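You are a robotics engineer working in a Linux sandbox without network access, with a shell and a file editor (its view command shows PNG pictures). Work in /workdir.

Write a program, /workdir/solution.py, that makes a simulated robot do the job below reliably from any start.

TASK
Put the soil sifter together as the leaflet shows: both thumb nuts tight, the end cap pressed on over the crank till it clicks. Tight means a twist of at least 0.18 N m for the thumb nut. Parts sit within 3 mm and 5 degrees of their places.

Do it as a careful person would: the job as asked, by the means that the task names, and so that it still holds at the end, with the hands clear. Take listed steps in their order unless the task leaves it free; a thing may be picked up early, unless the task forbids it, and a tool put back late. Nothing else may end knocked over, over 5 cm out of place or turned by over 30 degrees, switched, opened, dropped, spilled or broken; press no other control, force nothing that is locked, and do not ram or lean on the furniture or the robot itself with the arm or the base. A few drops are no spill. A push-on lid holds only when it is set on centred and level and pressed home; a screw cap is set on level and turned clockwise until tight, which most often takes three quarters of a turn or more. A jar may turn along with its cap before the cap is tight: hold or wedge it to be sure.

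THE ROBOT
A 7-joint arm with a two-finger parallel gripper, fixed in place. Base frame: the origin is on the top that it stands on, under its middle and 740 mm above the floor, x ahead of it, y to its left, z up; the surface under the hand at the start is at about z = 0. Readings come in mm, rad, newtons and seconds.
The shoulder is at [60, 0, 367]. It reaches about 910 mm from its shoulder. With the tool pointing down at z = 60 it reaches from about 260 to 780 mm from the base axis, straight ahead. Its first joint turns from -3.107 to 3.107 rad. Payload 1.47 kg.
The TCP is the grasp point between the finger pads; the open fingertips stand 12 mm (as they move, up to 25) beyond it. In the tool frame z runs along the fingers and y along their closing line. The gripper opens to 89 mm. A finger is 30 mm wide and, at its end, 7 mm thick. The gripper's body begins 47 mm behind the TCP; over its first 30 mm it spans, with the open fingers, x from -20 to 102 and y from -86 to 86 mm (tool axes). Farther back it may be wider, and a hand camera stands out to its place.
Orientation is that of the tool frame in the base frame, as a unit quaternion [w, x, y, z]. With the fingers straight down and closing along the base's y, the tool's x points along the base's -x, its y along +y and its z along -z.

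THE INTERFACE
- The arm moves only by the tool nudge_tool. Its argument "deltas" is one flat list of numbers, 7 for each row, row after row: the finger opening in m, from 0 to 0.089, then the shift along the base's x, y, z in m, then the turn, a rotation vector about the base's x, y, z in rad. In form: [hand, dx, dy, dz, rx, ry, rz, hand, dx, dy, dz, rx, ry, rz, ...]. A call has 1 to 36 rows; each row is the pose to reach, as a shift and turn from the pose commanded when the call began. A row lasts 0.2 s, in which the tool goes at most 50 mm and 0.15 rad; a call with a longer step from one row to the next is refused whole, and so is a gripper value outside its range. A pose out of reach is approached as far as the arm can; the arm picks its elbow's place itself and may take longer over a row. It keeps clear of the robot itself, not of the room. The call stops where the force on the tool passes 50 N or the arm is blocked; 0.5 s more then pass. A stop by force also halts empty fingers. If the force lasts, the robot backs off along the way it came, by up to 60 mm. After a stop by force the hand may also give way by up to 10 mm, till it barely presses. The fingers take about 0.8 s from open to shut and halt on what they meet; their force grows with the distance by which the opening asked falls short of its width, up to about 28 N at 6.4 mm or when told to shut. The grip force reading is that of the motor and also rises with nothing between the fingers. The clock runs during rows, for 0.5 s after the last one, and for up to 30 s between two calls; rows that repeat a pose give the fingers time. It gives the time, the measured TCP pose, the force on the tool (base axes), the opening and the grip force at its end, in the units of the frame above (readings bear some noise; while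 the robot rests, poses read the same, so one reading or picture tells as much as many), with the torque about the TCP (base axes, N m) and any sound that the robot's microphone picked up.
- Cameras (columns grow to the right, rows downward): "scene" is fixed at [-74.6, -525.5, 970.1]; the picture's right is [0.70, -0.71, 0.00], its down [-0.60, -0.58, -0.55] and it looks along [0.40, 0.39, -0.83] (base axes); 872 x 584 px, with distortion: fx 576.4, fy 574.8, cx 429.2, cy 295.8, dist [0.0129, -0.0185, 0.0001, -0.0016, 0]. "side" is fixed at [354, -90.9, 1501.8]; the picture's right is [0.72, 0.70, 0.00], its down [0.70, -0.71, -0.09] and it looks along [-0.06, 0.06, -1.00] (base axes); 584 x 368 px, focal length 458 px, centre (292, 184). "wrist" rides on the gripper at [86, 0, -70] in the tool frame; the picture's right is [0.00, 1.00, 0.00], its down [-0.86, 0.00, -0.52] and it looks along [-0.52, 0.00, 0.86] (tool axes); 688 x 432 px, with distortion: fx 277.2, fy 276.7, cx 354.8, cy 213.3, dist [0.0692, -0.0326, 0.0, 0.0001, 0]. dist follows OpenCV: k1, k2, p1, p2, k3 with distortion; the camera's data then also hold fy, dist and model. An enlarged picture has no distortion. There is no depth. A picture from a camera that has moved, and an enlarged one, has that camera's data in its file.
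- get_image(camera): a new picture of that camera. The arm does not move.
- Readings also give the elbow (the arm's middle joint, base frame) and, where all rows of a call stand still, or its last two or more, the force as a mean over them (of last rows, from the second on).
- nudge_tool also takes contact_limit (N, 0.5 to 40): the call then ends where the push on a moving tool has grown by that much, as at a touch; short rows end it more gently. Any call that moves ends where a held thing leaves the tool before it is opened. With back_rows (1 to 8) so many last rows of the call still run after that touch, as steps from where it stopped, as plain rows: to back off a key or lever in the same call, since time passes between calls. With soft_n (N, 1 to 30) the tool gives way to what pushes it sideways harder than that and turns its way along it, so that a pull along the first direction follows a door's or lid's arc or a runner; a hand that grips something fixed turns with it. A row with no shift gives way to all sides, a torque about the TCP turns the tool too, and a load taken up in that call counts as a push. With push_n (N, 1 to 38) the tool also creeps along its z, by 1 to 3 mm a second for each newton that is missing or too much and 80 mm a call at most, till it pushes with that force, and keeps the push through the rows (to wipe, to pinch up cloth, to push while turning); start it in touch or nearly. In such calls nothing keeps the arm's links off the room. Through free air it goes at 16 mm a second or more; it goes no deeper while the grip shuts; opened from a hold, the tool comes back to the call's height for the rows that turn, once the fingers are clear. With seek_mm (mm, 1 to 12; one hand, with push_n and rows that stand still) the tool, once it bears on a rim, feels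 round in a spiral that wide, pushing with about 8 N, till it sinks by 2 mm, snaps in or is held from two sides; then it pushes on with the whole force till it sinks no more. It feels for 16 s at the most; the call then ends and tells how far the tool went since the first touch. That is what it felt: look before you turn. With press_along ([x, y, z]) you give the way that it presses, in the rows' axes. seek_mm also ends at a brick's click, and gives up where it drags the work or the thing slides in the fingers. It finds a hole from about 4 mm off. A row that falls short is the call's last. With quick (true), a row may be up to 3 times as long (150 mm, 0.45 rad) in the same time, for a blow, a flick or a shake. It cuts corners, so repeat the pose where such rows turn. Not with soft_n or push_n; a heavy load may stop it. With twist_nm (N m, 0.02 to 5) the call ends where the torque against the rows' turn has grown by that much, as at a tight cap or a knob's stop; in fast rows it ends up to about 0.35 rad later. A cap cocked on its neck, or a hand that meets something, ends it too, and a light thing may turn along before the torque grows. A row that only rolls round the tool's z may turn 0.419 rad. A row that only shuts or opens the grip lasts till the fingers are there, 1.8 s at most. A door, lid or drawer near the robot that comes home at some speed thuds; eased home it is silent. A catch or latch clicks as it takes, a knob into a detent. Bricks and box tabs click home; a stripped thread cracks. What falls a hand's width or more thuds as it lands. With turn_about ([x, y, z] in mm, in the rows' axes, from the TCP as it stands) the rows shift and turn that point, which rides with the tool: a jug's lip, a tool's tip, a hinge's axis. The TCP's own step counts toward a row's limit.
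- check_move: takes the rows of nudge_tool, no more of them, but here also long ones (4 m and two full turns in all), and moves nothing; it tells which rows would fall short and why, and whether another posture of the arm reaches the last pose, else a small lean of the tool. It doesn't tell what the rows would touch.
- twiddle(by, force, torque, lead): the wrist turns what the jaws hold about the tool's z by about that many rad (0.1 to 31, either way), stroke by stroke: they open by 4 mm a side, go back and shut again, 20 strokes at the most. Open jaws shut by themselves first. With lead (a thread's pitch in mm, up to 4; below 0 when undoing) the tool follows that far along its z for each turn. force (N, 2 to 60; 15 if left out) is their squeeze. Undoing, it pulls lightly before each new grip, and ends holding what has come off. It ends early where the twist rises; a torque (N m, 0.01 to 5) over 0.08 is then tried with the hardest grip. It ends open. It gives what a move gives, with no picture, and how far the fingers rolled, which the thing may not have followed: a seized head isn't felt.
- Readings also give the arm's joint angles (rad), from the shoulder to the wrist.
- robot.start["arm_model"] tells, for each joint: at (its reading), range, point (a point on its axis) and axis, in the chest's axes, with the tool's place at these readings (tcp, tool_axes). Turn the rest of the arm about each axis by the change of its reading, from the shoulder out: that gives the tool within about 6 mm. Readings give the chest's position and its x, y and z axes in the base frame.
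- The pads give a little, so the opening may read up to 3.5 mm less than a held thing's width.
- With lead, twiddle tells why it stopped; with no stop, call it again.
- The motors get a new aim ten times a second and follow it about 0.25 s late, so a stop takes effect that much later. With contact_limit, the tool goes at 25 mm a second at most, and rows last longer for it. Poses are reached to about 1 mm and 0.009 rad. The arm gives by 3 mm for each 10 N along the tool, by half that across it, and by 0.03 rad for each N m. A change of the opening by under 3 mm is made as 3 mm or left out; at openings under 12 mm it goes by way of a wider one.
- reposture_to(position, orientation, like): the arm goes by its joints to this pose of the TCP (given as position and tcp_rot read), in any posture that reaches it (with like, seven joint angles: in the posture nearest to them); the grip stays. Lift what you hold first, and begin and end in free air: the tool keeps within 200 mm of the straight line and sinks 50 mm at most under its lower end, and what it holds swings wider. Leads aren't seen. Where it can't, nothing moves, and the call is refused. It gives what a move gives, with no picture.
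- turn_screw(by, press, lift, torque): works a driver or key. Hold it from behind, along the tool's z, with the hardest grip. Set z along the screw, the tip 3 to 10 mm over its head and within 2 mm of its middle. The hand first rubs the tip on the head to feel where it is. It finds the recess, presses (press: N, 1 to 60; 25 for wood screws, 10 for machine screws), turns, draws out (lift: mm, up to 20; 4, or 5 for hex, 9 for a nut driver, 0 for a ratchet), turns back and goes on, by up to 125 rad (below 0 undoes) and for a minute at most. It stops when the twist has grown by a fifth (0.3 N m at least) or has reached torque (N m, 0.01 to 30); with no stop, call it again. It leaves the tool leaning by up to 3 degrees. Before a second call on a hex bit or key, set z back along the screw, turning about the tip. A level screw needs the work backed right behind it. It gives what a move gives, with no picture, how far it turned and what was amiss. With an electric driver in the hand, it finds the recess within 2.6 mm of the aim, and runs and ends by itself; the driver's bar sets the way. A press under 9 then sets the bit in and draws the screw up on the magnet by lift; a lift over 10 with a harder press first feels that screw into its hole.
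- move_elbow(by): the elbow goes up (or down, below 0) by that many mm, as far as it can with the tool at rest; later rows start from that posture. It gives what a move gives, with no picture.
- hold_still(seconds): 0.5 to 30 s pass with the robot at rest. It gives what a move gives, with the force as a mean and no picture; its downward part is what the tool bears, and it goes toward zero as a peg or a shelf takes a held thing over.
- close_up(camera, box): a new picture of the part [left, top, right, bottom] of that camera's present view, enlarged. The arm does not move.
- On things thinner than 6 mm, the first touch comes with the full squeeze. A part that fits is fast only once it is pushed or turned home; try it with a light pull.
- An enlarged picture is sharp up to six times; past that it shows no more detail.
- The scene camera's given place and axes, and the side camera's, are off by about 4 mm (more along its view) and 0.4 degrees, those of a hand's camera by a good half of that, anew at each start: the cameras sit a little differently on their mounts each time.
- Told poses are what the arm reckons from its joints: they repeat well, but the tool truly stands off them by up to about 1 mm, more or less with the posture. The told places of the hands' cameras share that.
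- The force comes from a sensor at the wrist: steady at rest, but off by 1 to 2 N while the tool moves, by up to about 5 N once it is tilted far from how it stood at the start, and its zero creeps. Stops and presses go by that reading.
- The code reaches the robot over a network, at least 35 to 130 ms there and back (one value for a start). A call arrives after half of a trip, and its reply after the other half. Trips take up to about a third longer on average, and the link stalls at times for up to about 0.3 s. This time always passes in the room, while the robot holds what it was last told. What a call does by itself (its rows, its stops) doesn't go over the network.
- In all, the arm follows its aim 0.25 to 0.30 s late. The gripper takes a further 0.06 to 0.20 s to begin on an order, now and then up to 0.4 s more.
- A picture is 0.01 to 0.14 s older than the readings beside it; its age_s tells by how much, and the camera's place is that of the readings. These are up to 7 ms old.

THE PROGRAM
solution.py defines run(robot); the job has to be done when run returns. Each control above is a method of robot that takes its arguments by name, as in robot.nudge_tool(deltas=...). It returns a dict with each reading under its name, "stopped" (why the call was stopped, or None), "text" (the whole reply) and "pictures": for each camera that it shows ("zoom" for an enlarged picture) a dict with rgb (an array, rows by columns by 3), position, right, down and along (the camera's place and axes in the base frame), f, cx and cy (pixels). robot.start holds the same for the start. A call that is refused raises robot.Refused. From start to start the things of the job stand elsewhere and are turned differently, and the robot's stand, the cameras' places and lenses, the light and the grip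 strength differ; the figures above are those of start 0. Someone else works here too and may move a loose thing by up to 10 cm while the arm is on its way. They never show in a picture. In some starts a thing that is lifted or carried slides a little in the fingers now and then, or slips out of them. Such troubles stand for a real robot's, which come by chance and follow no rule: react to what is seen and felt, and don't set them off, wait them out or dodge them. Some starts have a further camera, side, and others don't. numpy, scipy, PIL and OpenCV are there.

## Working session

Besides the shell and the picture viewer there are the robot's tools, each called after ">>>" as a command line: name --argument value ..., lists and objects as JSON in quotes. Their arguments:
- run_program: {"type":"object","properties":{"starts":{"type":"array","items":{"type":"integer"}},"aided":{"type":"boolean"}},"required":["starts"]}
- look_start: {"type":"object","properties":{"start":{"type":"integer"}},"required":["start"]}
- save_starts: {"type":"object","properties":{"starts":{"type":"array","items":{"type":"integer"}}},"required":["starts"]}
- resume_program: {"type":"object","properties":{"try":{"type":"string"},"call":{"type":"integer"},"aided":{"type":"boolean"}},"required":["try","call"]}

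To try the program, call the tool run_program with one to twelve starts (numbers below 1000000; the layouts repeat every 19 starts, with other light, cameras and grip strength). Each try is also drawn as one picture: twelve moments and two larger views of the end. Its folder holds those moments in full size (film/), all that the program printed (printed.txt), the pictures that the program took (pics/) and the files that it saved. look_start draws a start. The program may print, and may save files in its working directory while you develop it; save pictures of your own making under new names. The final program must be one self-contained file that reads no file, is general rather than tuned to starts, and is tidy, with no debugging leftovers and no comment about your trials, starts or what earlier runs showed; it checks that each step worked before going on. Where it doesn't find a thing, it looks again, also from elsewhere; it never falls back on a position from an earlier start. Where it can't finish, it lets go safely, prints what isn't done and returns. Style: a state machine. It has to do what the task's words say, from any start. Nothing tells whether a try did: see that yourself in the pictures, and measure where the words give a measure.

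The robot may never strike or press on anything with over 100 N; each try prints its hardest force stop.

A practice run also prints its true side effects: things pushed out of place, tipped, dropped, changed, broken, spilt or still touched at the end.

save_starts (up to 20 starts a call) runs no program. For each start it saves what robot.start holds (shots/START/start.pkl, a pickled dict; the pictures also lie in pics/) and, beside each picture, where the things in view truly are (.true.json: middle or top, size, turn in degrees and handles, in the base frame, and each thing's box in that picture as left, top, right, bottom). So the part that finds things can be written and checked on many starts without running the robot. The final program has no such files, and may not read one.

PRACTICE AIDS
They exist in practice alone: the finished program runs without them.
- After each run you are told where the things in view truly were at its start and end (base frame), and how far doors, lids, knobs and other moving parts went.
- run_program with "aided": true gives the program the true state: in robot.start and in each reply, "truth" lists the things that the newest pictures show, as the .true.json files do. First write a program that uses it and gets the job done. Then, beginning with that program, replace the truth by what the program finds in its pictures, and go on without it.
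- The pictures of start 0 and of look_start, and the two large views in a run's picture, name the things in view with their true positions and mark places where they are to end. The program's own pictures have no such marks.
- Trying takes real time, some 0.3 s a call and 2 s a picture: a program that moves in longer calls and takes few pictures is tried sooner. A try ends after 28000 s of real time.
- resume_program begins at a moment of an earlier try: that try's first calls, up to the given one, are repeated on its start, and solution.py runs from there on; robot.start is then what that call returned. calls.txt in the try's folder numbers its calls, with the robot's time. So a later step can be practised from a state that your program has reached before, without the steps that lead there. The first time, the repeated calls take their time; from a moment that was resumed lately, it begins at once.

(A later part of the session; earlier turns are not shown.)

>>> run_program --starts '[104,112,97,99,101,102,103,126,130,113,105,127]' --aided true

```text
start 104: the program ran to its end; ended at 540 s after 303 calls; force stops 0; side effects: none; picture: runs/029_start104/film.png
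truly, at the start (base frame, mm): sifter stand middle [341.0, 81.0, 68.0], turned 158.0 degrees; sifter drum middle [238.0, 342.0, 35.0], turned -90.0 degrees; blue mesh middle [392.0, 476.0, 19.0], turned -90.0 degrees; red paddle middle [435.0, -192.0, 52.0], turned 166.0 degrees; green bridge middle [176.0, -210.0, 26.0], turned -89.0 degrees; crank middle [403.0, -309.0, 33.0], turned 116.0 degrees; thumb nut middle [291.0, -131.0, 17.0], turned 159.0 degrees; thumb nut middle [315.0, -288.0, 17.0], turned 49.0 degrees; yellow end cap middle [298.0, -221.0, 17.0], turned -142.0 degrees; sifter leaflet middle [590.0, 80.0, 133.0], turned -90.0 degrees; left sifter parts board middle [310.0, 404.0, 5.0], turned -90.0 degrees
truly, at the end (base frame, mm): sifter stand middle [341.0, 81.0, 68.0], turned 158.0 degrees; sifter drum middle [340.0, 81.0, 84.0], turned 98.0 degrees; blue mesh middle [340.0, 81.0, 81.0], turned 122.0 degrees; red paddle middle [341.0, 81.0, 121.0], turned 159.0 degrees; green bridge middle [341.0, 80.0, 123.0], turned -22.0 degrees; crank middle [403.0, -309.0, 33.0], turned 116.0 degrees; thumb nut middle [332.0, 26.0, 82.0], turned -127.0 degrees; thumb nut middle [315.0, -288.0, 17.0], turned 49.0 degrees; yellow end cap middle [298.0, -221.0, 17.0], turned -142.0 degrees; yellow cloth middle [397.0, 698.0, 25.0], its own corners [[465.0, 763.0, 1.0], [411.0, 678.0, 1.0], [316.0, 566.0, 1.0], [359.0, 791.0, 4.0]], 25% lying open; potted snake plant middle [602.0, 635.0, 289.0], turned 90.0 degrees; left sifter parts board middle [310.0, 404.0, 5.0], turned -90.0 degrees; green tape gun middle [96.0, 748.0, 29.0], turned 4.0 degrees; brown carton back top flap middle [168.0, 955.0, 11.0], turned to 0.0 degrees (shut 90.0, open 0.0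); carton leaflet middle [443.0, 1030.0, 133.0], turned -90.0 degrees
truly, parts that move: brown carton right top flap turns from 90 (shut) to 0 (open) degrees: -0 at the start, -0 to -0 on the way, -0 at the end; brown carton back top flap turns from 90 (shut) to 0 (open) degrees: 0 at the start, 0 to 0 on the way, 0 at the end; brown carton right wall turns from 90 (shut) to 0 (open) degrees: 2 at the start, 2 to 2 on the way, 2 at the end
375 setback: the part slipped from the fingers (test)
523 setback: found no place to look from
533 setback: found no place to look from
534 setback: found no place to look from
535 setback: found no place to look from
536 setback: found no place to look from
537 setback: found no place to look from
538 setback: found no place to look from
539 setback: found no place to look from
540 setback: found no place to look from
Not done: thumb nut, thumb nut, crank, end cap (found no place to look from).

start 112: the program ran to its end; ended at 1012 s after 629 calls; force stops 0; side effects: none; picture: runs/029_start112/film.png
truly, at the start (base frame, mm): sifter stand middle [309.0, -111.0, 68.0], turned 32.0 degrees; sifter drum middle [248.0, 123.0, 35.0], turned -90.0 degrees; blue mesh middle [464.0, 220.0, 19.0], turned 12.0 degrees; red paddle middle [364.0, -372.0, 52.0], turned 58.0 degrees; green bridge middle [200.0, -425.0, 26.0], turned -90.0 degrees; crank middle [349.0, -485.0, 30.0], turned 150.0 degrees; thumb nut middle [280.0, -335.0, 17.0], turned -90.0 degrees; thumb nut middle [475.0, -377.0, 17.0], turned -59.0 degrees; yellow end cap middle [279.0, -539.0, 17.0], turned -139.0 degrees; right sifter parts board middle [320.0, -425.0, 19.0], turned -90.0 degrees; sifter leaflet middle [590.0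, -120.0, 133.0], turned -90.0 degrees
truly, at the end (base frame, mm): sifter stand middle [309.0, -111.0, 68.0], turned 32.0 degrees; sifter drum middle [310.0, -110.0, 84.0], turned -28.0 degrees; blue mesh middle [311.0, -110.0, 81.0], turned -86.0 degrees; red paddle middle [309.0, -109.0, 122.0], turned 31.0 degrees; green bridge middle [309.0, -110.0, 123.0], turned 32.0 degrees; crank middle [292.0, -83.0, 159.0], turned 121.0 degrees; thumb nut middle [389.0, -60.0, 144.0], turned 137.0 degrees; thumb nut middle [230.0, -161.0, 144.0], turned -163.0 degrees; yellow end cap middle [315.0, -86.0, 83.0], turned 103.0 degrees; sifter leaflet middle [590.0, -120.0, 133.0], turned -90.0 degrees; left sifter parts board middle [320.0, 185.0, 5.0], turned -90.0 degrees; right sifter parts board middle [320.0, -425.0, 19.0], turned -90.0 degrees
truly, parts that move: brown carton right top flap turns from 90 (shut) to 0 (open) degrees: -0 at the start, -0 to -0 on the way, -0 at the end; brown carton back top flap turns from 90 (shut) to 0 (open) degrees: 0 at the start, 0 to 0 on the way, 0 at the end; brown carton right wall turns from 90 (shut) to 0 (open) degrees: 2 at the start, 2 to 2 on the way, 2 at the end; brown carton back wall turns from 90 (shut) to 0 (open) degrees: 178 at the start, 178 to 178 on the way, 178 at the end
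534 setback: the part slipped from the fingers (test)
580 setback: found no way to take the end cap
716 setback: the end cap is not to be seen
843 setback: the end cap is not to be seen
891 setback: found no way to take the end cap
912 setback: found no way to take the end cap
938 setback: found no way to take the end cap
962 setback: found no way to take the end cap
982 setback: found no way to take the end cap
1004 setback: found no way to take the end cap
Not done: end cap (found no way to take the end cap).

start 97: the program ran to its end; ended at 785 s after 467 calls; force stops 0; side effects: none; picture: runs/029_start97/film.png
truly, at the start (base frame, mm): sifter stand middle [289.0, 89.0, 68.0], turned 81.0 degrees; sifter drum middle [218.0, 341.0, 35.0], turned -91.0 degrees; blue mesh middle [399.0, 413.0, 19.0], turned -97.0 degrees; red paddle middle [289.0, -136.0, 52.0], turned -180.0 degrees; green bridge middle [190.0, -238.0, 26.0], turned -92.0 degrees; crank middle [370.0, -382.0, 30.0], turned 138.0 degrees; thumb nut middle [332.0, -253.0, 17.0], turned -33.0 degrees; thumb nut middle [383.0, -203.0, 17.0], turned 10.0 degrees; yellow end cap middle [447.0, -239.0, 17.0], turned 102.0 degrees; sifter leaflet middle [590.0, 80.0, 133.0], turned -90.0 degrees; right sifter parts board middle [309.0, -242.0, 19.0], turned -92.0 degrees
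truly, at the end (base frame, mm): sifter stand middle [290.0, 88.0, 68.0], turned 82.0 degrees; sifter drum middle [290.0, 88.0, 84.0], turned -99.0 degrees; blue mesh middle [291.0, 88.0, 81.0], turned 75.0 degrees; red paddle middle [290.0, 88.0, 121.0], turned 82.0 degrees; green bridge middle [290.0, 88.0, 123.0], turned -98.0 degrees; crank middle [150.0, 50.0, 11.0], turned 29.0 degrees; thumb nut middle [303.0, 181.0, 144.0], turned 157.0 degrees; thumb nut middle [277.0, -5.0, 144.0], turned 37.0 degrees; yellow end cap middle [447.0, -239.0, 17.0], turned 102.0 degrees; right sifter parts board middle [309.0, -242.0, 19.0], turned -92.0 degrees; sifter leaflet middle [590.0, 80.0, 133.0], turned -90.0 degrees
truly, parts that move: brown carton back top flap turns from 90 (shut) to 0 (open) degrees: 0 at the start, 0 to 0 on the way, 0 at the end; brown carton back wall turns from 90 (shut) to 0 (open) degrees: 178 at the start, 178 to 178 on the way, 178 at the end; brown carton right top flap turns from 90 (shut) to 0 (open) degrees: -0 at the start, -0 to -0 on the way, -0 at the end
464 setback: the part slipped from the fingers
556 setback: the part slipped from the fingers (test)
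595 setback: found no way to take the crank
621 setback: found no way to take the crank
645 setback: found no way to take the crank
671 setback: found no way to take the crank
695 setback: found no way to take the crank
719 setback: found no way to take the crank
742 setback: found no way to take the crank
764 setback: found no way to take the crank
785 setback: found no way to take the crank
Not done: crank, end cap (found no way to take the crank).

start 99: the program ran to its end; ended at 737 s after 496 calls; force stops 0; side effects: none; picture: runs/029_start99/film.png
truly, at the start (base frame, mm): sifter stand middle [325.0, -119.0, 68.0], turned 74.0 degrees; sifter drum middle [248.0, 123.0, 35.0], turned -90.0 degrees; blue mesh middle [402.0, 257.0, 19.0], turned -90.0 degrees; red paddle middle [385.0, -422.0, 52.0], turned -17.0 degrees; green bridge middle [200.0, -425.0, 26.0], turned -90.0 degrees; crank middle [372.0, -533.0, 30.0], turned -14.0 degrees; thumb nut middle [487.0, -383.0, 13.0], turned 99.0 degrees; thumb nut middle [490.0, -428.0, 10.0], turned -69.0 degrees; yellow end cap middle [280.0, -500.0, 17.0], turned -90.0 degrees; right sifter parts board middle [320.0, -425.0, 19.0], turned -90.0 degrees
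truly, at the end (base frame, mm): sifter stand middle [324.0, -120.0, 68.0], turned 74.0 degrees; sifter drum middle [323.0, -119.0, 84.0], turned 135.0 degrees; blue mesh middle [323.0, -119.0, 81.0], turned 48.0 degrees; red paddle middle [324.0, -119.0, 121.0], turned -105.0 degrees; green bridge middle [325.0, -119.0, 123.0], turned 74.0 degrees; crank middle [295.0, -112.0, 160.0], turned 165.0 degrees; thumb nut middle [299.0, -210.0, 144.0], turned 59.0 degrees; thumb nut middle [350.0, -29.0, 144.0], turned 29.0 degrees; yellow end cap middle [324.0, -119.0, 163.0], turned -5.0 degrees; sifter leaflet middle [590.0, -120.0, 133.0], turned -90.0 degrees; right sifter parts board middle [320.0, -425.0, 19.0], turned -90.0 degrees; left sifter parts board middle [320.0, 185.0, 5.0], turned -90.0 degrees
263 setback: the part slipped from the fingers (test)
The sifter is put together: both nuts are tight and the cap has clicked on.

start 101: the program ran to its end; ended at 819 s after 558 calls; force stops 0; side effects: none; picture: runs/029_start101/film.png
truly, at the start (base frame, mm): sifter stand middle [266.0, -171.0, 68.0], turned 69.0 degrees; sifter drum middle [237.0, 72.0, 35.0], turned -86.0 degrees; blue mesh middle [432.0, 189.0, 19.0], turned 86.0 degrees; red paddle middle [430.0, -456.0, 52.0], turned 72.0 degrees; green bridge middle [200.0, -475.0, 26.0], turned -90.0 degrees; crank middle [435.0, -629.0, 25.0], turned 89.0 degrees; thumb nut middle [280.0, -385.0, 17.0], turned -90.0 degrees; thumb nut middle [345.0, -424.0, 17.0], turned 176.0 degrees; yellow end cap middle [337.0, -577.0, 17.0], turned 72.0 degrees; right sifter parts board middle [320.0, -475.0, 19.0], turned -90.0 degrees; sifter leaflet middle [590.0, -170.0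, 133.0], turned -90.0 degrees
truly, at the end (base frame, mm): sifter stand middle [266.0, -171.0, 68.0], turned 69.0 degrees; sifter drum middle [265.0, -171.0, 84.0], turned 9.0 degrees; blue mesh middle [264.0, -171.0, 81.0], turned 17.0 degrees; red paddle middle [265.0, -171.0, 121.0], turned 69.0 degrees; green bridge middle [266.0, -171.0, 123.0], turned -111.0 degrees; crank middle [238.0, -161.0, 160.0], turned 159.0 degrees; thumb nut middle [232.0, -259.0, 144.0], turned -125.0 degrees; thumb nut middle [299.0, -83.0, 144.0], turned 114.0 degrees; yellow end cap middle [265.0, -171.0, 163.0], turned 50.0 degrees; sifter leaflet middle [590.0, -170.0, 133.0], turned -90.0 degrees; right sifter parts board middle [320.0, -475.0, 19.0], turned -90.0 degrees; left sifter parts board middle [304.0, 138.0, 5.0], turned -86.0 degrees
295 setback: the part slipped from the fingers (test)
The sifter is put together: both nuts are tight and the cap has clicked on.

start 102: the program ran to its end; ended at 1720 s after 972 calls; force stops 0; side effects: none; picture: runs/029_start102/film.png
truly, at the start (base frame, mm): sifter stand middle [335.0, -116.0, 68.0], turned 83.0 degrees; sifter drum middle [222.0, 111.0, 35.0], turned -89.0 degrees; blue mesh middle [460.0, 230.0, 18.0], turned -118.0 degrees; red paddle middle [406.0, -412.0, 52.0], turned -16.0 degrees; green bridge middle [179.0, -407.0, 26.0], turned -92.0 degrees; crank middle [324.0, -487.0, 30.0], turned -173.0 degrees; thumb nut middle [311.0, -410.0, 17.0], turned 176.0 degrees; thumb nut middle [443.0, -567.0, 17.0], turned -4.0 degrees; yellow end cap middle [285.0, -542.0, 17.0], turned -34.0 degrees; sifter leaflet middle [593.0, -139.0, 133.0], turned -91.0 degrees; left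 sifter parts board middle [293.0, 173.0, 5.0], turned -89.0 degrees
truly, at the end (base frame, mm): sifter stand middle [335.0, -116.0, 68.0], turned 83.0 degrees; sifter drum middle [334.0, -115.0, 84.0], turned 144.0 degrees; blue mesh middle [334.0, -116.0, 81.0], turned -101.0 degrees; red paddle middle [334.0, -116.0, 121.0], turned 82.0 degrees; green bridge middle [297.0, -112.0, 115.0], turned -98.0 degrees; crank middle [324.0, -487.0, 30.0], turned -173.0 degrees; thumb nut middle [311.0, -410.0, 17.0], turned 176.0 degrees; thumb nut middle [443.0, -567.0, 17.0], turned -4.0 degrees; yellow end cap middle [285.0, -542.0, 17.0], turned -34.0 degrees; green tape gun middle [96.0, 548.0, 29.0], turned 4.0 degrees; brown carton right wall middle [80.0, 720.0, 4.0], turned to 2.0 degrees (shut 90.0, open 0.0); brown carton right top flap middle [165.0, 720.0, 4.0], turned to -0.0 degrees (shut 90.0, open 0.0); brown carton back wall middle [80.0, 755.0, 11.0], turned to 178.0 degrees (shut 90.0, open 0.0); brown carton back top flap middle [169.0, 755.0, 11.0], turned to 0.0 degrees (shut 90.0, open 0.0); brown carton right bottom flap middle [-5.0, 720.0, 4.0], turned to -0.0 degrees (shut 90.0, open 0.0); brown carton back bottom flap middle [-9.0, 755.0, 11.0], turned to 0.0 degrees (shut 90.0, open 0.0)
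truly, parts that move: brown carton back top flap turns from 90 (shut) to 0 (open) degrees: 0 at the start, 0 to 0 on the way, 0 at the end; brown carton back wall turns from 90 (shut) to 0 (open) degrees: 178 at the start, 178 to 178 on the way, 178 at the end; brown carton back bottom flap turns from 90 (shut) to 0 (open) degrees: 0 at the start, 0 to 0 on the way, 0 at the end; brown carton right top flap turns from 90 (shut) to 0 (open) degrees: -0 at the start, -0 to -0 on the way, -0 at the end; brown carton right wall turns from 90 (shut) to 0 (open) degrees: 2 at the start, 2 to 2 on the way, 2 at the end; brown carton right bottom flap turns from 90 (shut) to 0 (open) degrees: -0 at the start, -0 to -0 on the way, -0 at the end
231 setback: the mesh is not where it was
366 setback: the part slipped from the fingers (test)
529 setback: the bridge is not to be seen
665 setback: the bridge is not to be seen
812 setback: the bridge is not to be seen
945 setback: the bridge is not to be seen
1118 setback: the bridge is not to be seen
1249 setback: the bridge is not to be seen
1415 setback: the bridge is not to be seen
1545 setback: the bridge is not to be seen
1720 setback: the bridge is not to be seen
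Not done: bridge, thumb nut, thumb nut, crank, end cap (the bridge is not to be seen).

start 103: the program ran to its end; ended at 884 s after 611 calls; force stops 0; side effects: none; picture: runs/029_start103/film.png
truly, at the start (base frame, mm): sifter stand middle [318.0, -304.0, 68.0], turned -80.0 degrees; sifter drum middle [235.0, -67.0, 35.0], turned -90.0 degrees; blue mesh middle [438.0, 46.0, 19.0], turned -2.0 degrees; red paddle middle [360.0, -705.0, 52.0], turned -165.0 degrees; green bridge middle [200.0, -625.0, 26.0], turned -90.0 degrees; crank middle [339.0, -566.0, 30.0], turned -113.0 degrees; thumb nut middle [489.0, -657.0, 12.0], turned -124.0 degrees; thumb nut middle [280.0, -615.0, 17.0], turned -90.0 degrees; yellow end cap middle [286.0, -568.0, 17.0], turned -21.0 degrees; sifter leaflet middle [590.0, -320.0, 133.0], turned -90.0 degrees; left sifter parts board middle [307.0, -5.0, 5.0], turned -90.0 degrees
truly, at the end (base frame, mm): sifter stand middle [318.0, -304.0, 68.0], turned -80.0 degrees; sifter drum middle [317.0, -305.0, 84.0], turned -80.0 degrees; blue mesh middle [317.0, -306.0, 81.0], turned -65.0 degrees; red paddle middle [318.0, -305.0, 121.0], turned 103.0 degrees; green bridge middle [318.0, -305.0, 123.0], turned -80.0 degrees; crank middle [289.0, -311.0, 160.0], turned -167.0 degrees; thumb nut middle [302.0, -212.0, 144.0], turned 24.0 degrees; thumb nut middle [334.0, -397.0, 144.0], turned 85.0 degrees; yellow end cap middle [317.0, -305.0, 163.0], turned -147.0 degrees; sifter leaflet middle [590.0, -320.0, 133.0], turned -90.0 degrees; left sifter parts board middle [307.0, -5.0, 5.0], turned -90.0 degrees; right sifter parts board middle [320.0, -625.0, 19.0], turned -90.0 degrees
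truly, parts that move: brown carton right bottom flap turns from 90 (shut) to 0 (open) degrees: -0 at the start, -0 to -0 on the way, -0 at the end; brown carton right wall turns from 90 (shut) to 0 (open) degrees: 2 at the start, 2 to 2 on the way, 2 at the end; brown carton back bottom flap turns from 90 (shut) to 0 (open) degrees: 0 at the start, 0 to 0 on the way, 0 at the end
215 setback: met something beside the drum
280 setback: the part slipped from the fingers (test)
The sifter is put together: both nuts are tight and the cap has clicked on.

start 126: the program ran to its end; ended at 987 s after 574 calls; force stops 0; side effects: none; picture: runs/029_start126/film.png
truly, at the start (base frame, mm): sifter stand middle [332.0, -76.0, 68.0], turned 150.0 degrees; sifter drum middle [238.0, 177.0, 35.0], turned -91.0 degrees; blue mesh middle [428.0, 242.0, 19.0], turned -174.0 degrees; red paddle middle [394.0, -319.0, 53.0], turned -93.0 degrees; green bridge middle [185.0, -372.0, 26.0], turned -93.0 degrees; crank middle [348.0, -484.0, 30.0], turned -80.0 degrees; thumb nut middle [320.0, -344.0, 17.0], turned -47.0 degrees; thumb nut middle [294.0, -394.0, 17.0], turned 175.0 degrees; yellow end cap middle [492.0, -499.0, 8.0], turned -160.0 degrees; right sifter parts board middle [305.0, -379.0, 19.0], turned -93.0 degrees; sifter leaflet middle [590.0, -70.0, 133.0], turned -90.0 degrees
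truly, at the end (base frame, mm): sifter stand middle [332.0, -76.0, 68.0], turned 150.0 degrees; sifter drum middle [332.0, -75.0, 84.0], turned 151.0 degrees; blue mesh middle [332.0, -75.0, 81.0], turned 119.0 degrees; red paddle middle [332.0, -75.0, 121.0], turned -30.0 degrees; green bridge middle [331.0, -76.0, 123.0], turned -30.0 degrees; crank middle [348.0, -484.0, 30.0], turned -80.0 degrees; thumb nut middle [335.0, -124.0, 82.0], turned -43.0 degrees; thumb nut middle [294.0, -394.0, 17.0], turned 175.0 degrees; yellow end cap middle [492.0, -499.0, 8.0], turned -160.0 degrees; sifter leaflet middle [590.0, -70.0, 133.0], turned -90.0 degrees; right sifter parts board middle [305.0, -379.0, 19.0], turned -93.0 degrees
398 setback: the part slipped from the fingers
460 setback: the part slipped from the fingers
574 setback: the part slipped from the fingers
709 setback: the part slipped from the fingers (test)
975 setback: found no place to look from
984 setback: found no place to look from
985 setback: found no place to look from
986 setback: found no place to look from
986 setback: found no place to look from
987 setback: found no place to look from
Not done: thumb nut, thumb nut, crank, end cap (found no place to look from).

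start 130: the program ran to its end; ended at 927 s after 584 calls; force stops 0; side effects: none; picture: runs/029_start130/film.png
truly, at the start (base frame, mm): sifter stand middle [312.0, -316.0, 68.0], turned -163.0 degrees; sifter drum middle [241.0, -79.0, 35.0], turned 177.0 degrees; blue mesh middle [462.0, 48.0, 18.0], turned 21.0 degrees; red paddle middle [405.0, -560.0, 53.0], turned -90.0 degrees; green bridge middle [200.0, -625.0, 26.0], turned -90.0 degrees; crank middle [423.0, -675.0, 30.0], turned 148.0 degrees; thumb nut middle [279.0, -628.0, 17.0], turned -33.0 degrees; thumb nut middle [336.0, -693.0, 17.0], turned -102.0 degrees; yellow end cap middle [340.0, -572.0, 17.0], turned 174.0 degrees; right sifter parts board middle [320.0, -625.0, 19.0], turned -90.0 degrees
truly, at the end (base frame, mm): sifter stand middle [312.0, -316.0, 68.0], turned -163.0 degrees; sifter drum middle [312.0, -315.0, 84.0], turned -43.0 degrees; blue mesh middle [312.0, -314.0, 81.0], turned 91.0 degrees; red paddle middle [312.0, -315.0, 121.0], turned 11.0 degrees; green bridge middle [312.0, -316.0, 123.0], turned 17.0 degrees; crank middle [305.0, -287.0, 160.0], turned 102.0 degrees; thumb nut middle [402.0, -289.0, 144.0], turned 127.0 degrees; thumb nut middle [222.0, -344.0, 144.0], turned 62.0 degrees; yellow end cap middle [312.0, -315.0, 163.0], turned 43.0 degrees; sifter leaflet middle [595.0, -323.0, 133.0], turned -89.0 degrees; right sifter parts board middle [320.0, -625.0, 19.0], turned -90.0 degrees; left sifter parts board middle [291.0, -17.0, 5.0], turned -90.0 degrees
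truly, parts that move: brown carton right bottom flap turns from 90 (shut) to 0 (open) degrees: -0 at the start, -0 to -0 on the way, -0 at the end; brown carton right wall turns from 90 (shut) to 0 (open) degrees: 2 at the start, 2 to 2 on the way, 2 at the end; brown carton back bottom flap turns from 90 (shut) to 0 (open) degrees: 0 at the start, 0 to 0 on the way, 0 at the end
720 setback: the part slipped from the fingers (test)
The sifter is put together: both nuts are tight and the cap has clicked on.

start 113: the program ran to its end; ended at 1203 s after 638 calls; force stops 0; side effects: none; picture: runs/029_start113/film.png
truly, at the start (base frame, mm): sifter stand middle [314.0, -59.0, 68.0], turned -16.0 degrees; sifter drum middle [210.0, 174.0, 35.0], turned -93.0 degrees; blue mesh middle [436.0, 254.0, 19.0], turned 110.0 degrees; red paddle middle [405.0, -310.0, 53.0], turned -90.0 degrees; green bridge middle [200.0, -375.0, 26.0], turned -90.0 degrees; crank middle [434.0, -509.0, 33.0], turned 116.0 degrees; thumb nut middle [470.0, -338.0, 17.0], turned -104.0 degrees; thumb nut middle [287.0, -288.0, 17.0], turned 67.0 degrees; yellow end cap middle [351.0, -367.0, 17.0], turned 9.0 degrees; sifter leaflet middle [590.0, -70.0, 133.0], turned -90.0 degrees; right sifter parts board middle [320.0, -375.0, 19.0], turned -90.0 degrees
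truly, at the end (base frame, mm): sifter stand middle [314.0, -59.0, 68.0], turned -16.0 degrees; sifter drum middle [314.0, -59.0, 84.0], turned -16.0 degrees; blue mesh middle [315.0, -59.0, 81.0], turned -54.0 degrees; red paddle middle [302.0, -119.0, 111.0], turned -5.0 degrees; green bridge middle [200.0, -375.0, 26.0], turned -90.0 degrees; crank middle [434.0, -509.0, 33.0], turned 116.0 degrees; thumb nut middle [470.0, -338.0, 17.0], turned -104.0 degrees; thumb nut middle [287.0, -288.0, 17.0], turned 67.0 degrees; yellow end cap middle [351.0, -367.0, 17.0], turned 9.0 degrees; sifter leaflet middle [590.0, -70.0, 133.0], turned -90.0 degrees; right sifter parts board middle [320.0, -375.0, 19.0], turned -90.0 degrees
288 setback: the part slipped from the fingers (test)
410 setback: the paddle is not to be seen
510 setback: the paddle is not to be seen
640 setback: the paddle is not to be seen
707 setback: the paddle is not to be seen
823 setback: the paddle is not to be seen
884 setback: the paddle is not to be seen
1005 setback: the paddle is not to be seen
1089 setback: the paddle is not to be seen
1203 setback: the paddle is not to be seen
Not done: paddle, bridge, thumb nut, thumb nut, crank, end cap (the paddle is not to be seen).

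start 105: the program ran to its end; ended at 935 s after 570 calls; force stops 1, the hardest at 50 N; side effects: none; picture: runs/029_start105/film.png
truly, at the start (base frame, mm): sifter stand middle [307.0, -213.0, 68.0], turned -89.0 degrees; sifter drum middle [230.0, 48.0, 35.0], turned -90.0 degrees; blue mesh middle [411.0, 125.0, 19.0], turned -87.0 degrees; red paddle middle [404.0, -493.0, 53.0], turned -91.0 degrees; green bridge middle [198.0, -555.0, 26.0], turned -91.0 degrees; crank middle [291.0, -587.0, 30.0], turned 52.0 degrees; thumb nut middle [276.0, -479.0, 17.0], turned 85.0 degrees; thumb nut middle [488.0, -497.0, 12.0], turned -20.0 degrees; yellow end cap middle [440.0, -680.0, 17.0], turned 31.0 degrees; sifter leaflet middle [590.0, -220.0, 133.0], turned -90.0 degrees
truly, at the end (base frame, mm): sifter stand middle [307.0, -214.0, 68.0], turned -90.0 degrees; sifter drum middle [308.0, -213.0, 84.0], turned 150.0 degrees; blue mesh middle [309.0, -213.0, 81.0], turned -13.0 degrees; red paddle middle [308.0, -213.0, 121.0], turned 91.0 degrees; green bridge middle [308.0, -213.0, 123.0], turned -91.0 degrees; crank middle [291.0, -587.0, 30.0], turned 52.0 degrees; thumb nut middle [276.0, -479.0, 17.0], turned 85.0 degrees; thumb nut middle [306.0, -308.0, 144.0], turned 135.0 degrees; yellow end cap middle [440.0, -680.0, 17.0], turned 31.0 degrees; sifter leaflet middle [590.0, -220.0, 133.0], turned -90.0 degrees; right sifter parts board middle [318.0, -556.0, 19.0], turned -91.0 degrees
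423 setback: the part slipped from the fingers
491 setback: the thumb nut does not sit in its place
540 setback: the thumb nut does not sit in its place
590 setback: the thumb nut does not sit in its place
626 setback: the thumb nut is caught on something
682 setback: the thumb nut is caught on something
735 setback: the thumb nut is caught on something
789 setback: the thumb nut is caught on something
843 setback: the thumb nut is caught on something
934 setback: the thumb nut does not sit in its place
Not done: thumb nut, thumb nut, crank, end cap (the thumb nut does not sit in its place).

start 127: the program ran to its end; ended at 844 s after 583 calls; force stops 0; side effects: none; picture: runs/029_start127/film.png
truly, at the start (base frame, mm): sifter stand middle [314.0, -164.0, 68.0], turned 89.0 degrees; sifter drum middle [248.0, 73.0, 35.0], turned -90.0 degrees; blue mesh middle [440.0, 146.0, 19.0], turned 163.0 degrees; red paddle middle [450.0, -639.0, 12.0], turned 7.0 degrees; green bridge middle [162.0, -483.0, 26.0], turned -82.0 degrees; crank middle [287.0, -393.0, 30.0], turned -95.0 degrees; thumb nut middle [306.0, -580.0, 17.0], turned -111.0 degrees; thumb nut middle [381.0, -396.0, 17.0], turned 144.0 degrees; yellow end cap middle [310.0, -454.0, 17.0], turned -80.0 degrees; right sifter parts board middle [281.0, -465.0, 19.0], turned -82.0 degrees
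truly, at the end (base frame, mm): sifter stand middle [314.0, -164.0, 68.0], turned 89.0 degrees; sifter drum middle [314.0, -165.0, 84.0], turned -91.0 degrees; blue mesh middle [306.0, -158.0, 118.0], turned -30.0 degrees; red paddle middle [450.0, -639.0, 12.0], turned 7.0 degrees; green bridge middle [162.0, -483.0, 26.0], turned -82.0 degrees; crank middle [287.0, -393.0, 30.0], turned -95.0 degrees; thumb nut middle [306.0, -580.0, 17.0], turned -111.0 degrees; thumb nut middle [381.0, -396.0, 17.0], turned 144.0 degrees; yellow end cap middle [310.0, -454.0, 17.0], turned -80.0 degrees; right sifter parts board middle [281.0, -465.0, 19.0], turned -82.0 degrees; sifter leaflet middle [595.0, -193.0, 133.0], turned -90.0 degrees; left sifter parts board middle [320.0, 135.0, 5.0], turned -90.0 degrees
258 setback: the part slipped from the fingers (test)
338 setback: the mesh is not to be seen
385 setback: the mesh is not to be seen
467 setback: the mesh is not to be seen
514 setback: the mesh is not to be seen
593 setback: the mesh is not to be seen
641 setback: the mesh is not to be seen
722 setback: the mesh is not to be seen
768 setback: the mesh is not to be seen
843 setback: the mesh is not to be seen
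Not done: mesh, paddle, bridge, thumb nut, thumb nut, crank, end cap (the mesh is not to be seen).
```

```bash
cd /workdir && sed -n '/left the tool/,$p' runs/029_start105/log.txt | grep -v "fit stand" | cut -c1-185 | head -48; grep -B8 "left the tool" runs/029_start105/log.txt | cut -c1-185
```

```text
[ 423.2 #244]       reposture_to [482.5, 132.4, 245.5] the held thing left the tool; the commanded pose is now the measured one thud
[ 423.2 #244] SETBACK the part slipped from the fingers
[ 423.2 #244] RECOVER thumb nut q [ 0.1 -0.2  0.2  2.7  0.3  0.2 -0.4] real 656
[ 424.2 #245] FIND thumb nut q [ 0.1 -0.2  0.2  2.7  0.3  0.2 -0.4] real 656
[ 432.2 #252]   guess thumb nut half 213 contrast 0.78 at [397.  75.  24.] 4.5s
[ 443.5 #258]   guess thumb nut half 77 contrast 0.78 at [398.  77.  24.] 1.8s
[ 443.5 #258]   locate thumb nut v57 score 0.85 1.4s at [396.5  76.   15.9] yaw 17.4 tilt 0.2 | err [ 0.5  1.  -1.1] true yaw 2.0 tilt 0
[ 443.5 #258] PICK thumb nut q [ 0.2  0.2  0.1  2.5 -0.   0.4 -0.2] real 693
[ 443.5 #258]   grasp direct True w 29 open 55.0 lean 0 cam [ 0.98 -0.22 -0.  ] at [396.  76.  35.] slide [0. 0. 0.] 1.2s
[ 452.2 #262]   fit thumb nut v58 score 0.88 moved [-0.  -0.2 -0. ] at [396.5  75.8  15.9] yaw 17.4 tilt 0.2 | err [ 0.5  0.8 -1.1] true yaw 2.0 tilt 0
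[ 462.1 #268] INSERT thumb nut q [ 0.2  0.1 -0.   2.7 -0.   0.3  0.4] real 709
[ 466.0 #271]   held v59 score 0.79/0.79 slid [ 0.1 -0.6 -0.5] [-0.2 -0.2 -0.1] at [ 311.2 -305.5  201.7] yaw -59.1 tilt 0.5 | err [ 0.2  0.5 -1.3] true yaw -74.0 tilt 1
[ 470.6 #276]   held v61 score 0.80/0.80 slid [ 0.  -0.  -0.1] [0.  0.  0.2] at [ 309.2 -305.5  166.3] yaw -59.3 tilt 0.1 | err [ 0.2  0.5 -0.7] true yaw -74.0 tilt 0
[ 476.6 #279]      nudge [  0.     0.   -26.73] [0. 0. 0.] pos [308.7, -307.9, 163.2] F [0.1, -0.4, 0.2] Tz 0.01 open 28.4 stopped in row 11: the force on the tool passed its limit at 5
[ 476.6 #279]   felt down: off [-0.9 -1.5  1.8]
[ 476.6 #279] TIGHTEN thumb nut q [-0.3  0.1 -0.6  2.5  0.1  0.6  0.6] real 730
[ 476.6 #279] RELEASE thumb nut q [-0.3  0.1 -0.6  2.5  0.1  0.6  0.6] real 730
[ 480.6 #282] CHECK thumb nut q [-0.3 -0.1 -0.6  2.4 -0.1  0.8  0.7] real 734
[ 484.4 #287]   fit thumb nut v64 score 0.39 moved [0. 0. 0.] at [ 311.1 -307.5  142.8] yaw -59.1 tilt 0.0 | err [ 3.1 -1.5 -1.2] true yaw -77.0 tilt 2
[ 491.4 #293]   fit thumb nut v66 score 0.76 moved [ 2.4  2.5 -0.1] at [ 308.3 -305.1  142.7] yaw -61.6 tilt 1.6 | err [ 0.3  0.9 -1.3] true yaw -77.0 tilt 2
[ 491.4 #293] SETBACK the thumb nut does not sit in its place
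[ 491.4 #293] RECOVER thumb nut q [-0.2 -0.1 -0.6  2.4 -0.   0.8 -1.1] real 742
[ 491.4 #293] REVIEW thumb nut q [-0.2 -0.1 -0.6  2.4 -0.   0.8 -1.1] real 742
[ 499.3 #300] FIND thumb nut q [-0.3  0.1 -0.6  2.   0.1  1.   0.2] real 748
[ 507.4 #307]   guess thumb nut half 77 contrast 0.69 at [ 306. -306.  142.] 3.4s
[ 507.4 #307]   locate thumb nut v69 score 0.79 3.3s at [ 308.3 -304.9  142.9] yaw -1.9 tilt 2.3 | err [ 0.3  1.1 -1.1] true yaw -77.0 tilt 2
[ 507.4 #307] PICK thumb nut q [-0.2 -0.1 -0.6  2.4 -0.   0.8 -1.1] real 776
[ 507.4 #307]   grasp direct True w 29 open 55.0 lean 2 cam [ 1.   -0.03  0.04] at [ 308. -305.  162.] slide [0. 0. 0.] 1.0s
[ 519.2 #311]   fit thumb nut v70 score 0.80 moved [ 0.2 -0.1 -0.1] at [ 308.4 -305.   142.8] yaw -2.1 tilt 2.4 | err [ 0.4  1.  -1.2] true yaw -77.0 tilt 2
[ 525.4 #315] TIGHTEN thumb nut q [-0.6  0.  -0.3  2.6  0.   0.5 -0.9] real 790
[ 525.4 #315] RELEASE thumb nut q [-0.6  0.  -0.3  2.6  0.   0.5 -0.9] real 790
[ 529.4 #318] CHECK thumb nut q [-0.6 -0.1 -0.3  2.5 -0.   0.7 -0.8] real 795
[ 533.0 #323]   fit thumb nut v72 score 0.22 moved [0. 0. 0.] at [ 306.9 -304.9  150. ] yaw -2.8 tilt 0.1 | err [-4.1  2.1  6. ] true yaw -77.0 tilt 0
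[ 540.0 #329]   fit thumb nut v74 score 0.20 moved [0. 0. 0.] at [ 306.9 -304.9  150. ] yaw -2.8 tilt 0.1 | err [-4.1  2.1  6. ] true yaw -77.0 tilt 0
[ 540.0 #329] SETBACK the thumb nut does not sit in its place
[ 540.0 #329] RECOVER thumb nut q [-0.5 -0.1 -0.5  2.4 -0.1  0.8  1.3] real 803
[ 540.0 #329] REVIEW thumb nut q [-0.5 -0.1 -0.5  2.4 -0.1  0.8  1.3] real 803
[ 547.6 #336] FIND thumb nut q [-1.   0.1  0.1  2.  -0.   1.   0.2] real 810
[ 555.3 #343]   guess thumb nut half 77 contrast 0.67 at [ 310. -307.  142.] 3.3s
[ 555.3 #343]   locate thumb nut v77 score 0.82 2.4s at [ 311.3 -306.5  142.5] yaw 178.5 tilt 0.2 | err [ 0.3  0.5 -1.5] true yaw -77.0 tilt 0
[ 555.3 #343] PICK thumb nut q [-0.4 -0.1 -0.4  2.4 -0.   0.8 -1.1] real 833
[ 555.3 #343]   grasp direct True w 29 open 55.0 lean 0 cam [-1.    0.03 -0.  ] at [ 311. -307.  162.] slide [0. 0. 0.] 1.0s
[ 569.8 #347]   fit thumb nut v78 score 0.86 moved [-0.3 -0.1 -0. ] at [ 311.  -306.6  142.5] yaw 178.4 tilt 0.1 | err [ 0.   0.4 -1.5] true yaw -77.0 tilt 0
[ 576.3 #351] TIGHTEN thumb nut q [-0.8  0.1 -0.1  2.5  0.   0.6  2.3] real 852
[ 576.3 #351] RELEASE thumb nut q [-0.8  0.1 -0.1  2.5  0.   0.6  2.3] real 852
[ 579.9 #354] CHECK thumb nut q [-0.8 -0.1 -0.1  2.5 -0.   0.8  2.3] real 856
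[ 583.7 #359]   fit thumb nut v80 score 0.31 moved [0. 0. 0.] at [ 309.8 -306.1  157. ] yaw 178.3 tilt 0.1 | err [-1.2  0.9 13. ] true yaw -77.0 tilt 0
[ 590.5 #365]   fit thumb nut v82 score 0.27 moved [0. 0. 0.] at [ 309.8 -306.1  157. ] yaw 178.3 tilt 0.1 | err [-1.2  0.9 13. ] true yaw -77.0 tilt 0
[ 382.9 #220]   fit stand v52 score 0.73/0.73/0.73 n1 moved [0.6 0.  0.8] at [ 308.4 -212.4   68.1] yaw 90.7 tilt 0.1 | err [1.4 0.6 0.1] true yaw -89.0 tilt 0
[ 384.2 #222]   fit bridge v53 score 0.81 moved [0.3 0.2 0.1] at [ 308.5 -212.1  123.3] yaw 90.5 tilt 0.7 | err [0.5 0.9 0.3] true yaw -89.0 tilt 0
[ 384.2 #222]   sits [0.3 0.  0.1] tilt 0.8
[ 384.2 #222] PICK thumb nut q [-0.6 -0.4 -0.1  2.7 -0.1  0.9  0.9] real 610
[ 384.2 #222]   grasp direct False w 29 open 55.0 lean 3 cam [ 1.   -0.02  0.05] at [ 498. -496.   28.] slide [0. 0. 0.] 1.4s
[ 396.3 #230]   fit thumb nut v54 score 0.85 moved [-0.2 -0.1  0. ] at [ 488.3 -495.9    9.8] yaw -115.7 tilt 37.2 | err [ 0.3  1.1 -2.2] true yaw -20.0 tilt 38
[ 406.6 #236] SET_DOWN thumb nut q [-0.7  0.9 -0.2  1.3  0.3  0.9 -1. ] real 625
[ 407.7 #238]   held v55 score 0.84/0.84 slid [-0.1  0.1 -0.7] [-0.1 -1.2 -0.2] at [ 488.4 -496.2   80.5] yaw -115.2 tilt 38.5 | err [-0.6  0.8 -1.5] true yaw -20.0 tilt 37
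[ 423.2 #244]       reposture_to [482.5, 132.4, 245.5] the held thing left the tool; the commanded pose is now the measured one thud
```

```bash
cd /workdir && cat src/g_find.py && sed -n '/^class Kind/,$p' src/e_parts.py
```

```text
# ---------------------------------------------------------------- finding things

def tints(rgb, blur):
    """Per pixel: the logarithms of red to green, of blue to green, and of the brightness."""
    logs = np.log(cv2.GaussianBlur(rgb.astype(np.float32), (0, 0), blur) + 6)
    return np.stack([logs[..., 0] - logs[..., 1], logs[..., 2] - logs[..., 1], logs.mean(-1)], -1)


def colour_cast(views):
    """The tint of grey things in this light."""
    samples = np.concatenate([tints(view.rgb, 1.0)[::4, ::4].reshape(-1, 3) for view in views])
    samples, cast = samples[samples[:, 2] > np.percentile(samples[:, 2], 35), :2], np.zeros(2)
    for radius in (0.3, 0.2, 0.12, 0.08):
        cast = np.median(samples[np.linalg.norm(samples - cast, axis=1) < radius], 0)
    return np.r_[cast, 0].astype(np.float32)


def ramp(value, zero, one):
    return np.clip((value - zero) / (one - zero), 0, 1)


def grown(mask, cells):
    return cv2.dilate(mask, cv2.getStructuringElement(cv2.MORPH_ELLIPSE, (2 * round(cells) + 1,) * 2))


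def likeness(colour, tint, cell):
    """How much each cell of a chart looks like a colour, from 0 to 1."""
    red, blue, light = np.moveaxis(tint, -1, 0)
    if colour == "green":
        return ramp(red, -0.05, -0.12) * ramp(blue, 0.15, 0.05)
    if colour == "blue":
        return ramp(blue, 0.12, 0.3)
    if colour == "red":
        return ramp(red + 0.45 * blue, 0.25, 0.45)
    if colour == "yellow":
        return ramp(blue + red, -0.25, -0.45) * ramp(red, 0.0, 0.1)
    if colour == "wood":
        return ramp(red, 0.05, 0.11) * ramp(blue, -0.08, -0.17) * ramp(blue, -0.6, -0.45)
    if colour == "brown":
        near_red = grown(likeness("red", tint, cell), 5 / cell)
        return ramp(red + 0.45 * blue, 0.07, 0.115) * ramp(red, 0.17, 0.23) * ramp(blue, -0.1, -0.2) * (1 - near_red)
    grey = ramp(np.hypot(red, 0.7 * blue), 0.18, 0.09)
    if colour == "steel":
        slope = np.hypot(*np.gradient(light)) / cell
        return grey * slope / (slope + 0.02)
    square = np.ones((round(50 / cell),) * 2, np.uint8)
    return grey * ramp(cv2.morphologyEx(light, cv2.MORPH_CLOSE, square) - light, 0.15, 0.5)


class Chart:
    """What some views show of a colour, laid onto a square of a level plane."""

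    def __init__(self, views, cast, colour, middle, half, screen):
        self.cell = float(np.clip(half / 150, 1.0, 2.5))
        ticks = np.arange(-half, half, self.cell)
        self.points = middle + ticks[:, None, None] * Y + ticks[None, :, None] * X
        self.sum, self.count = np.zeros((2, len(ticks), len(ticks)), np.float32)
        for view in views:
            pixels = view.project(self.points).astype(np.float32)
            free = (~view.silhouette(view.hand + screen)).astype(np.float32)
            seen = cv2.remap(free, pixels, None, cv2.INTER_NEAREST) * (view.local(self.points)[..., 2] > 20)
            if seen.any():
                tint = tints(view.rgb, max(0.6, 0.4 * self.cell / view.grain(self.points[seen > 0].mean(0)))) - cast
                tint = cv2.remap(tint, pixels, None, cv2.INTER_LINEAR, borderMode=cv2.BORDER_REPLICATE)
                self.sum += seen * likeness(colour, tint, self.cell)
                self.count += seen

    def contrast(self, mark):
        """For each cell: how much more of the colour lies under a mark set there than round it."""
        half = int((np.abs(mark.faces[..., :2]).max() + 14) / self.cell)
        inside = np.zeros((2 * half + 1,) * 2, np.uint8)
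        for corners in ((mark.faces[..., :2] / self.cell + half) * 8).astype(np.int32):
            cv2.fillConvexPoly(inside, corners, 1, cv2.LINE_8, 3)

        def mean(mask):
            weights = mask.astype(np.float32) / mask.sum()
            total, count = (cv2.filter2D(a, -1, weights, borderType=cv2.BORDER_CONSTANT) for a in (self.sum, self.count))
            return total / (count + 0.3)

        return mean(inside) - mean(grown(inside, 12 / self.cell) - grown(inside, 4 / self.cell))


def attitudes(kind, up):
    """The distinct ways in which a kind may be turned while the given direction of it points up."""
    span = 2 * PI / (kind.folds or 24) if abs(up[2]) > 0.999 else 2 * PI
    step = PI / 18 if kind.radius > 100 else PI / 12 if kind.radius > 30 else PI / 6
    return [pose(about_z(angle) @ swing(up, Z)) for angle in np.arange(0, span - 1e-6, step)]


def guesses(kind, views, cast, middle, half, screen, allowed, grounds):
    """For each attitude of a kind: how much its colour stands out at best, and its pose there."""
    found = []
    spot = (kind.mark.faces.min((0, 1)) + kind.mark.faces.max((0, 1))) / 2
    for up in kind.rests:
        height = spot @ up - (kind.corners @ up).min()
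        charts = [Chart(views, cast, kind.colour, np.r_[middle[:2], ground + height], half, screen) for ground in grounds]
        open_cells = allowed(charts[0].points)
        for turned in attitudes(kind, up):
            turned = turned @ shift(*-spot)
            contrast = np.where(open_cells, [chart.contrast(kind.mark.moved(turned)) for chart in charts], -1)
            level, *cell = np.unravel_index(contrast.argmax(), contrast.shape)
            found.append((float(contrast.max()), shift(*charts[level].points[tuple(cell)]) @ turned))
    return sorted(found, key=lambda guess: -guess[0])


def locate(kind, views, tries, others=None):
    """Fits a kind from several first guesses; gives the best pose and the share of its edges that agree."""
    def best(places, reaches, most, count):
        fits = [fit(kind.shape, place, views, reaches, (12, 12, 12, 0.25, 0.25, 0.5), others, most) for place in places]
        return sorted(fits, key=lambda result: -result[1])[:count]

    reach = min(9.0, 3 + kind.radius / 8)
    rough = [place for place, _ in best(tries, (reach, reach / 2), 120, 8)]
    if kind.folds > 3:
        rough += [place @ spin(PI / kind.folds) for place in rough]
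    place, score = best(rough, (reach / 2, 2, 1.2), 350, 1)[0]
    for _ in range(3):
        shaken = [shift(*(sign * reach / 2 * axis)) @ place for axis in (X, Y, Z) for sign in (-1, 1)]
        shaken += [place @ spin(sign * 2 / kind.radius) for sign in (-1, 1)]
        other, better = best(shaken, (reach / 2, 2, 1.2), 350, 1)[0]
        if better < score + 0.02:
            break
        place, score = other, better
    return place, score
class Kind:
    """A part as the leaflet shows it, with its origin at the bottom of its axis.

    mark is the piece that shows its colour, folds its symmetry (0 if round), rests the directions that
    may point up when it lies about, and wobble the lean from which it rights itself when let go. The
    first site is the one to hold it by when it is put in.
    """

    def __init__(self, name, colour, shape, solids, folds, mark=None, rests=(Z,), sites=(), wobble=0.0):
        self.name, self.colour, self.shape, self.solids, self.folds = name, colour, shape, solids, folds
        self.mark, self.rests, self.sites, self.wobble = mark or shape, [unit(up) for up in rests], sites, wobble
        points = np.concatenate([shape.edges[:, 0] + share * (shape.edges[:, 1] - shape.edges[:, 0])
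                                 for share in np.linspace(0, 1, 12)])
        self.corners = points[ConvexHull(points).vertices]
        self.middle = (points.min(0) + points.max(0)) / 2
        self.radius = float(np.linalg.norm(self.corners - self.middle, axis=1).max())
        cells = np.unique(np.round(points / max(5.0, self.radius / 6)), axis=0, return_index=True)[1]
        self.balls = np.c_[points[cells], np.zeros(len(cells))]


def stand_kind():
    post = (block((STUD - 8.2, STUD + 8.6), (-11.5, 11.5), (7.4, 117))
            + lathe([(3.9, 117), (3.9, 135), (2.9, 136), (0, 136)], 20, STUD))
    shape = (block((-110, 110), (-80, 80), (0, 7.4)) + repeated(post, 2)
             + lathe([(79, 7.4), (79, 66.3), (75.5, 66.3), (75.5, 7.4), (70, 7.4)], 64))
    solids = [box((-110, 110), (-80, 80), (0, 8)), tube(75, 79, (0, 68))]
    for x in (-STUD, STUD):
        solids += [box((x - 8.5, x + 8.5), (-12, 12), (0, 118)), tube(0, 4, (118, 136), x)]
    return Kind("stand", "green", shape, solids, 2, block((-110, 110), (-80, 80), (0, 30)))


def drum_kind():
    shape = (lathe([(67.2, 13), (67.2, 0), (72, 0), (72, 10), (79, 10), (79, 13), (75.1, 13), (75.1, 52), (72.5, 52),
                    (72.5, 13), (67.2, 13), (67.2, 12)], 64)
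             + repeated(block((-3.75, 3.75), (11, 68), (7, 12.4)), 3)
             + lathe([(0, 7.3), (12.1, 7.3), (12.1, 13), (6, 13), (6, 45.5), (4.5, 47), (0, 47)]))
    solids = [tube(72, 75.5, (0, 52)), tube(0, 79, (7, 13)), tube(0, 6, (13, 47))]
    return Kind("drum", "steel", shape, solids, 3, lathe([(76.5, 52), (71.5, 52)], 64), sites=[Site(12, (17, 44))])


def mesh_kind():
    shape = (lathe([(64.9, 0), (71, 0), (71, 4.5), (64.9, 4.5), (64.9, 0)], 64)
             + lathe([(12.1, 2), (12.1, 20), (6.3, 20), (6.3, 5)]))
    solids = [tube(0, 71, (0, 4)), tube(0, 12, (0, 20))]
    return Kind("mesh", "blue", shape, solids, 0, sites=[Site(24, (7, 20))])


def paddle_kind():
    blade = sum((slab(a, b, 3, 0, 17.7) for a, b in zip(BLADE, BLADE[1:])), Shape())
    shape = (repeated(blade, 2) + block((-4.55, 4.55), (-4.55, 4.55), (59, 76))
             + lathe([(6.55, 21), (6.55, 14.4), (8, 12.9), (12.5, 12.9), (12.5, 37), (6.55, 37), (6.55, 57.8), (5.3, 59), (0, 59)])
             + lathe([(3.1, 76), (3.1, 85.5), (2.6, 86), (0, 86)], 20))
    solids = [tube(0, 12.5, (13, 37)), tube(0, 6.5, (37, 59)), box((-4.5, 4.5), (-4.5, 4.5), (59, 86))]
    for (a, b), side in itertools.product(zip(np.vstack([(10, 0), BLADE]), BLADE), (0, PI)):
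        solids.append(Box((norm(b - a), 3, 17.7), spin(side) @ pose(about_z(heading(b - a)), (*(a + b) / 2, 8.85))))
    sites = [Site(9, (60.5, 76), AROUND[::6]), Site(13, (39, 58), AROUND + 0.13), Site(25, (20, 37), AROUND + 0.13)]
    mark = repeated(blade, 2) + lathe([(0, 13), (12.5, 13), (12.5, 37), (0, 37)])
    return Kind("paddle", "red", shape, solids, 2, mark, (Z, direction(1.967)), sites)


def bridge_kind():
    bend = circle(6, 16)
    corners = [bend[np.arange(4 * i, 4 * i + 5) % 16] + np.multiply(signs, (104, 8))
               for i, signs in enumerate([(1, 1), (-1, 1), (-1, -1), (1, -1)])]
    shape = prism(np.vstack(corners), 0, 10)
    for x, radius in ((0, 6.95), (STUD, 4.4), (-STUD, 4.4)):
        shape = shape + mouth(circle(radius) + (x, 0), 10, 1)
    return Kind("bridge", "green", shape, [box((-110, 110), (-14, 14), (0, 10))], 2,
                sites=[Site(28, (-2, 10), (0, PI))])


def crank_kind():
    hole = oblong((-4.8, 4.8), (-4.8, 4.8))
    knob = lathe([(0, 14.6), (6.8, 14.6), (10.5, 19.5), (10.5, 43.6), (7, 47.9), (0, 47.9)], 32, 57.2)
    shape = (block((-10.7, 10.7), (-10.7, 10.7), (0, 17)) + mouth(hole, 17, 1) + mouth(hole, 0, -1)
             + block((10.7, 65.8), (-6.6, 6.6), (8.1, 14.5)) + knob)
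    solids = [box((-11, 11), (-11, 11), (0, 17)), box((11, 66), (-6.3, 6.3), (7.7, 15.4)), tube(0, 10.5, (15, 48), 57.2)]
    sites = [Site(22, (2.5, 17), (PI, 0)), Site(21, (20, 44), x=57.2)]
    return Kind("crank", "brown", shape, solids, 1, knob, ((-0.14, 0, 1), Y, -Y, (0.55, 0, -1)), sites, 0.16)


def nut_kind():
    angles = np.radians([30 * rib + offset for rib in range(12) for offset in (-10, -5, 5, 10)])
    rays = np.c_[np.cos(angles), np.sin(angles)]
    ribs = rays * np.tile([13.6, 14.6, 14.6, 13.6], 12)[:, None]
    shape = loft([at_height(outline, z) for outline, z in [
        (4.3 * rays, 3), (4.3 * rays, 0.6), (4.8 * rays, 0), (8 * rays, 0), (8 * rays, 4), (ribs, 4), (ribs, 16),
        (4.15 * rays, 16), (4.15 * rays, 13)]])
    solids = [tube(0, 14.5, (4, 16)), tube(0, 8, (0, 4))]
    rests = (Z, (0.5, 0, 1), (1, 0, 0.9), X, (0.5, 0, -1), -Z)
    return Kind("thumb nut", "black", shape, solids, 12, None, rests, [Site(29, (3, 16))], 0.36)


def cap_kind():
    shape = lathe([(3.9, 8), (3.9, 0.9), (5, 0), (10, 0), (10, 13), (7, 16), (0, 16)])
    rests = (Z, (0.6, 0, 1), X, (0.6, 0, -1), -Z)
    return Kind("end cap", "yellow", shape, [tube(0, 10, (0, 16))], 0, None, rests, [Site(20, (3, 13))], 0.36)


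def board_kind(fitted):
    """A parts board; one of the two is fitted with a peg, a block and two bars for the bridge."""
    solids = [box((-160, 160), (-150, 150), (0, BOARD_TOP))]
    if fitted:
        solids += [tube(0, 6, (0, 38), 86, 66), box((70, 100), (-106, -84), (0, 18))]
        solids += [box((-146, -96), (y - 6, y + 6), (0, 21)) for y in (-60, 60)]
    return Kind("board", "wood", block((-160, 160), (-150, 150), (0, BOARD_TOP)), solids, 4)


def leaflet_kind():
    """The leaflet on its easel, with the origin at the middle of its foot and x pointing behind it."""
    lean = pose(about_y(0.52))
    face = block((0, 2), (-210, 210), (2, 304)).moved(lean)
    solids = [box((-2, 120), (-214, 214), (-20, 310)).moved(lean), box((0, 200), (-214, 214), (0, 10))]
    return Kind("leaflet", "white", face, solids, 1)


BOARDS, LEAFLET = (board_kind(False), board_kind(True)), leaflet_kind()
STAND, DRUM, MESH, PADDLE = stand_kind(), drum_kind(), mesh_kind(), paddle_kind()
BRIDGE, NUT, CRANK, CAP = bridge_kind(), nut_kind(), crank_kind(), cap_kind()
```

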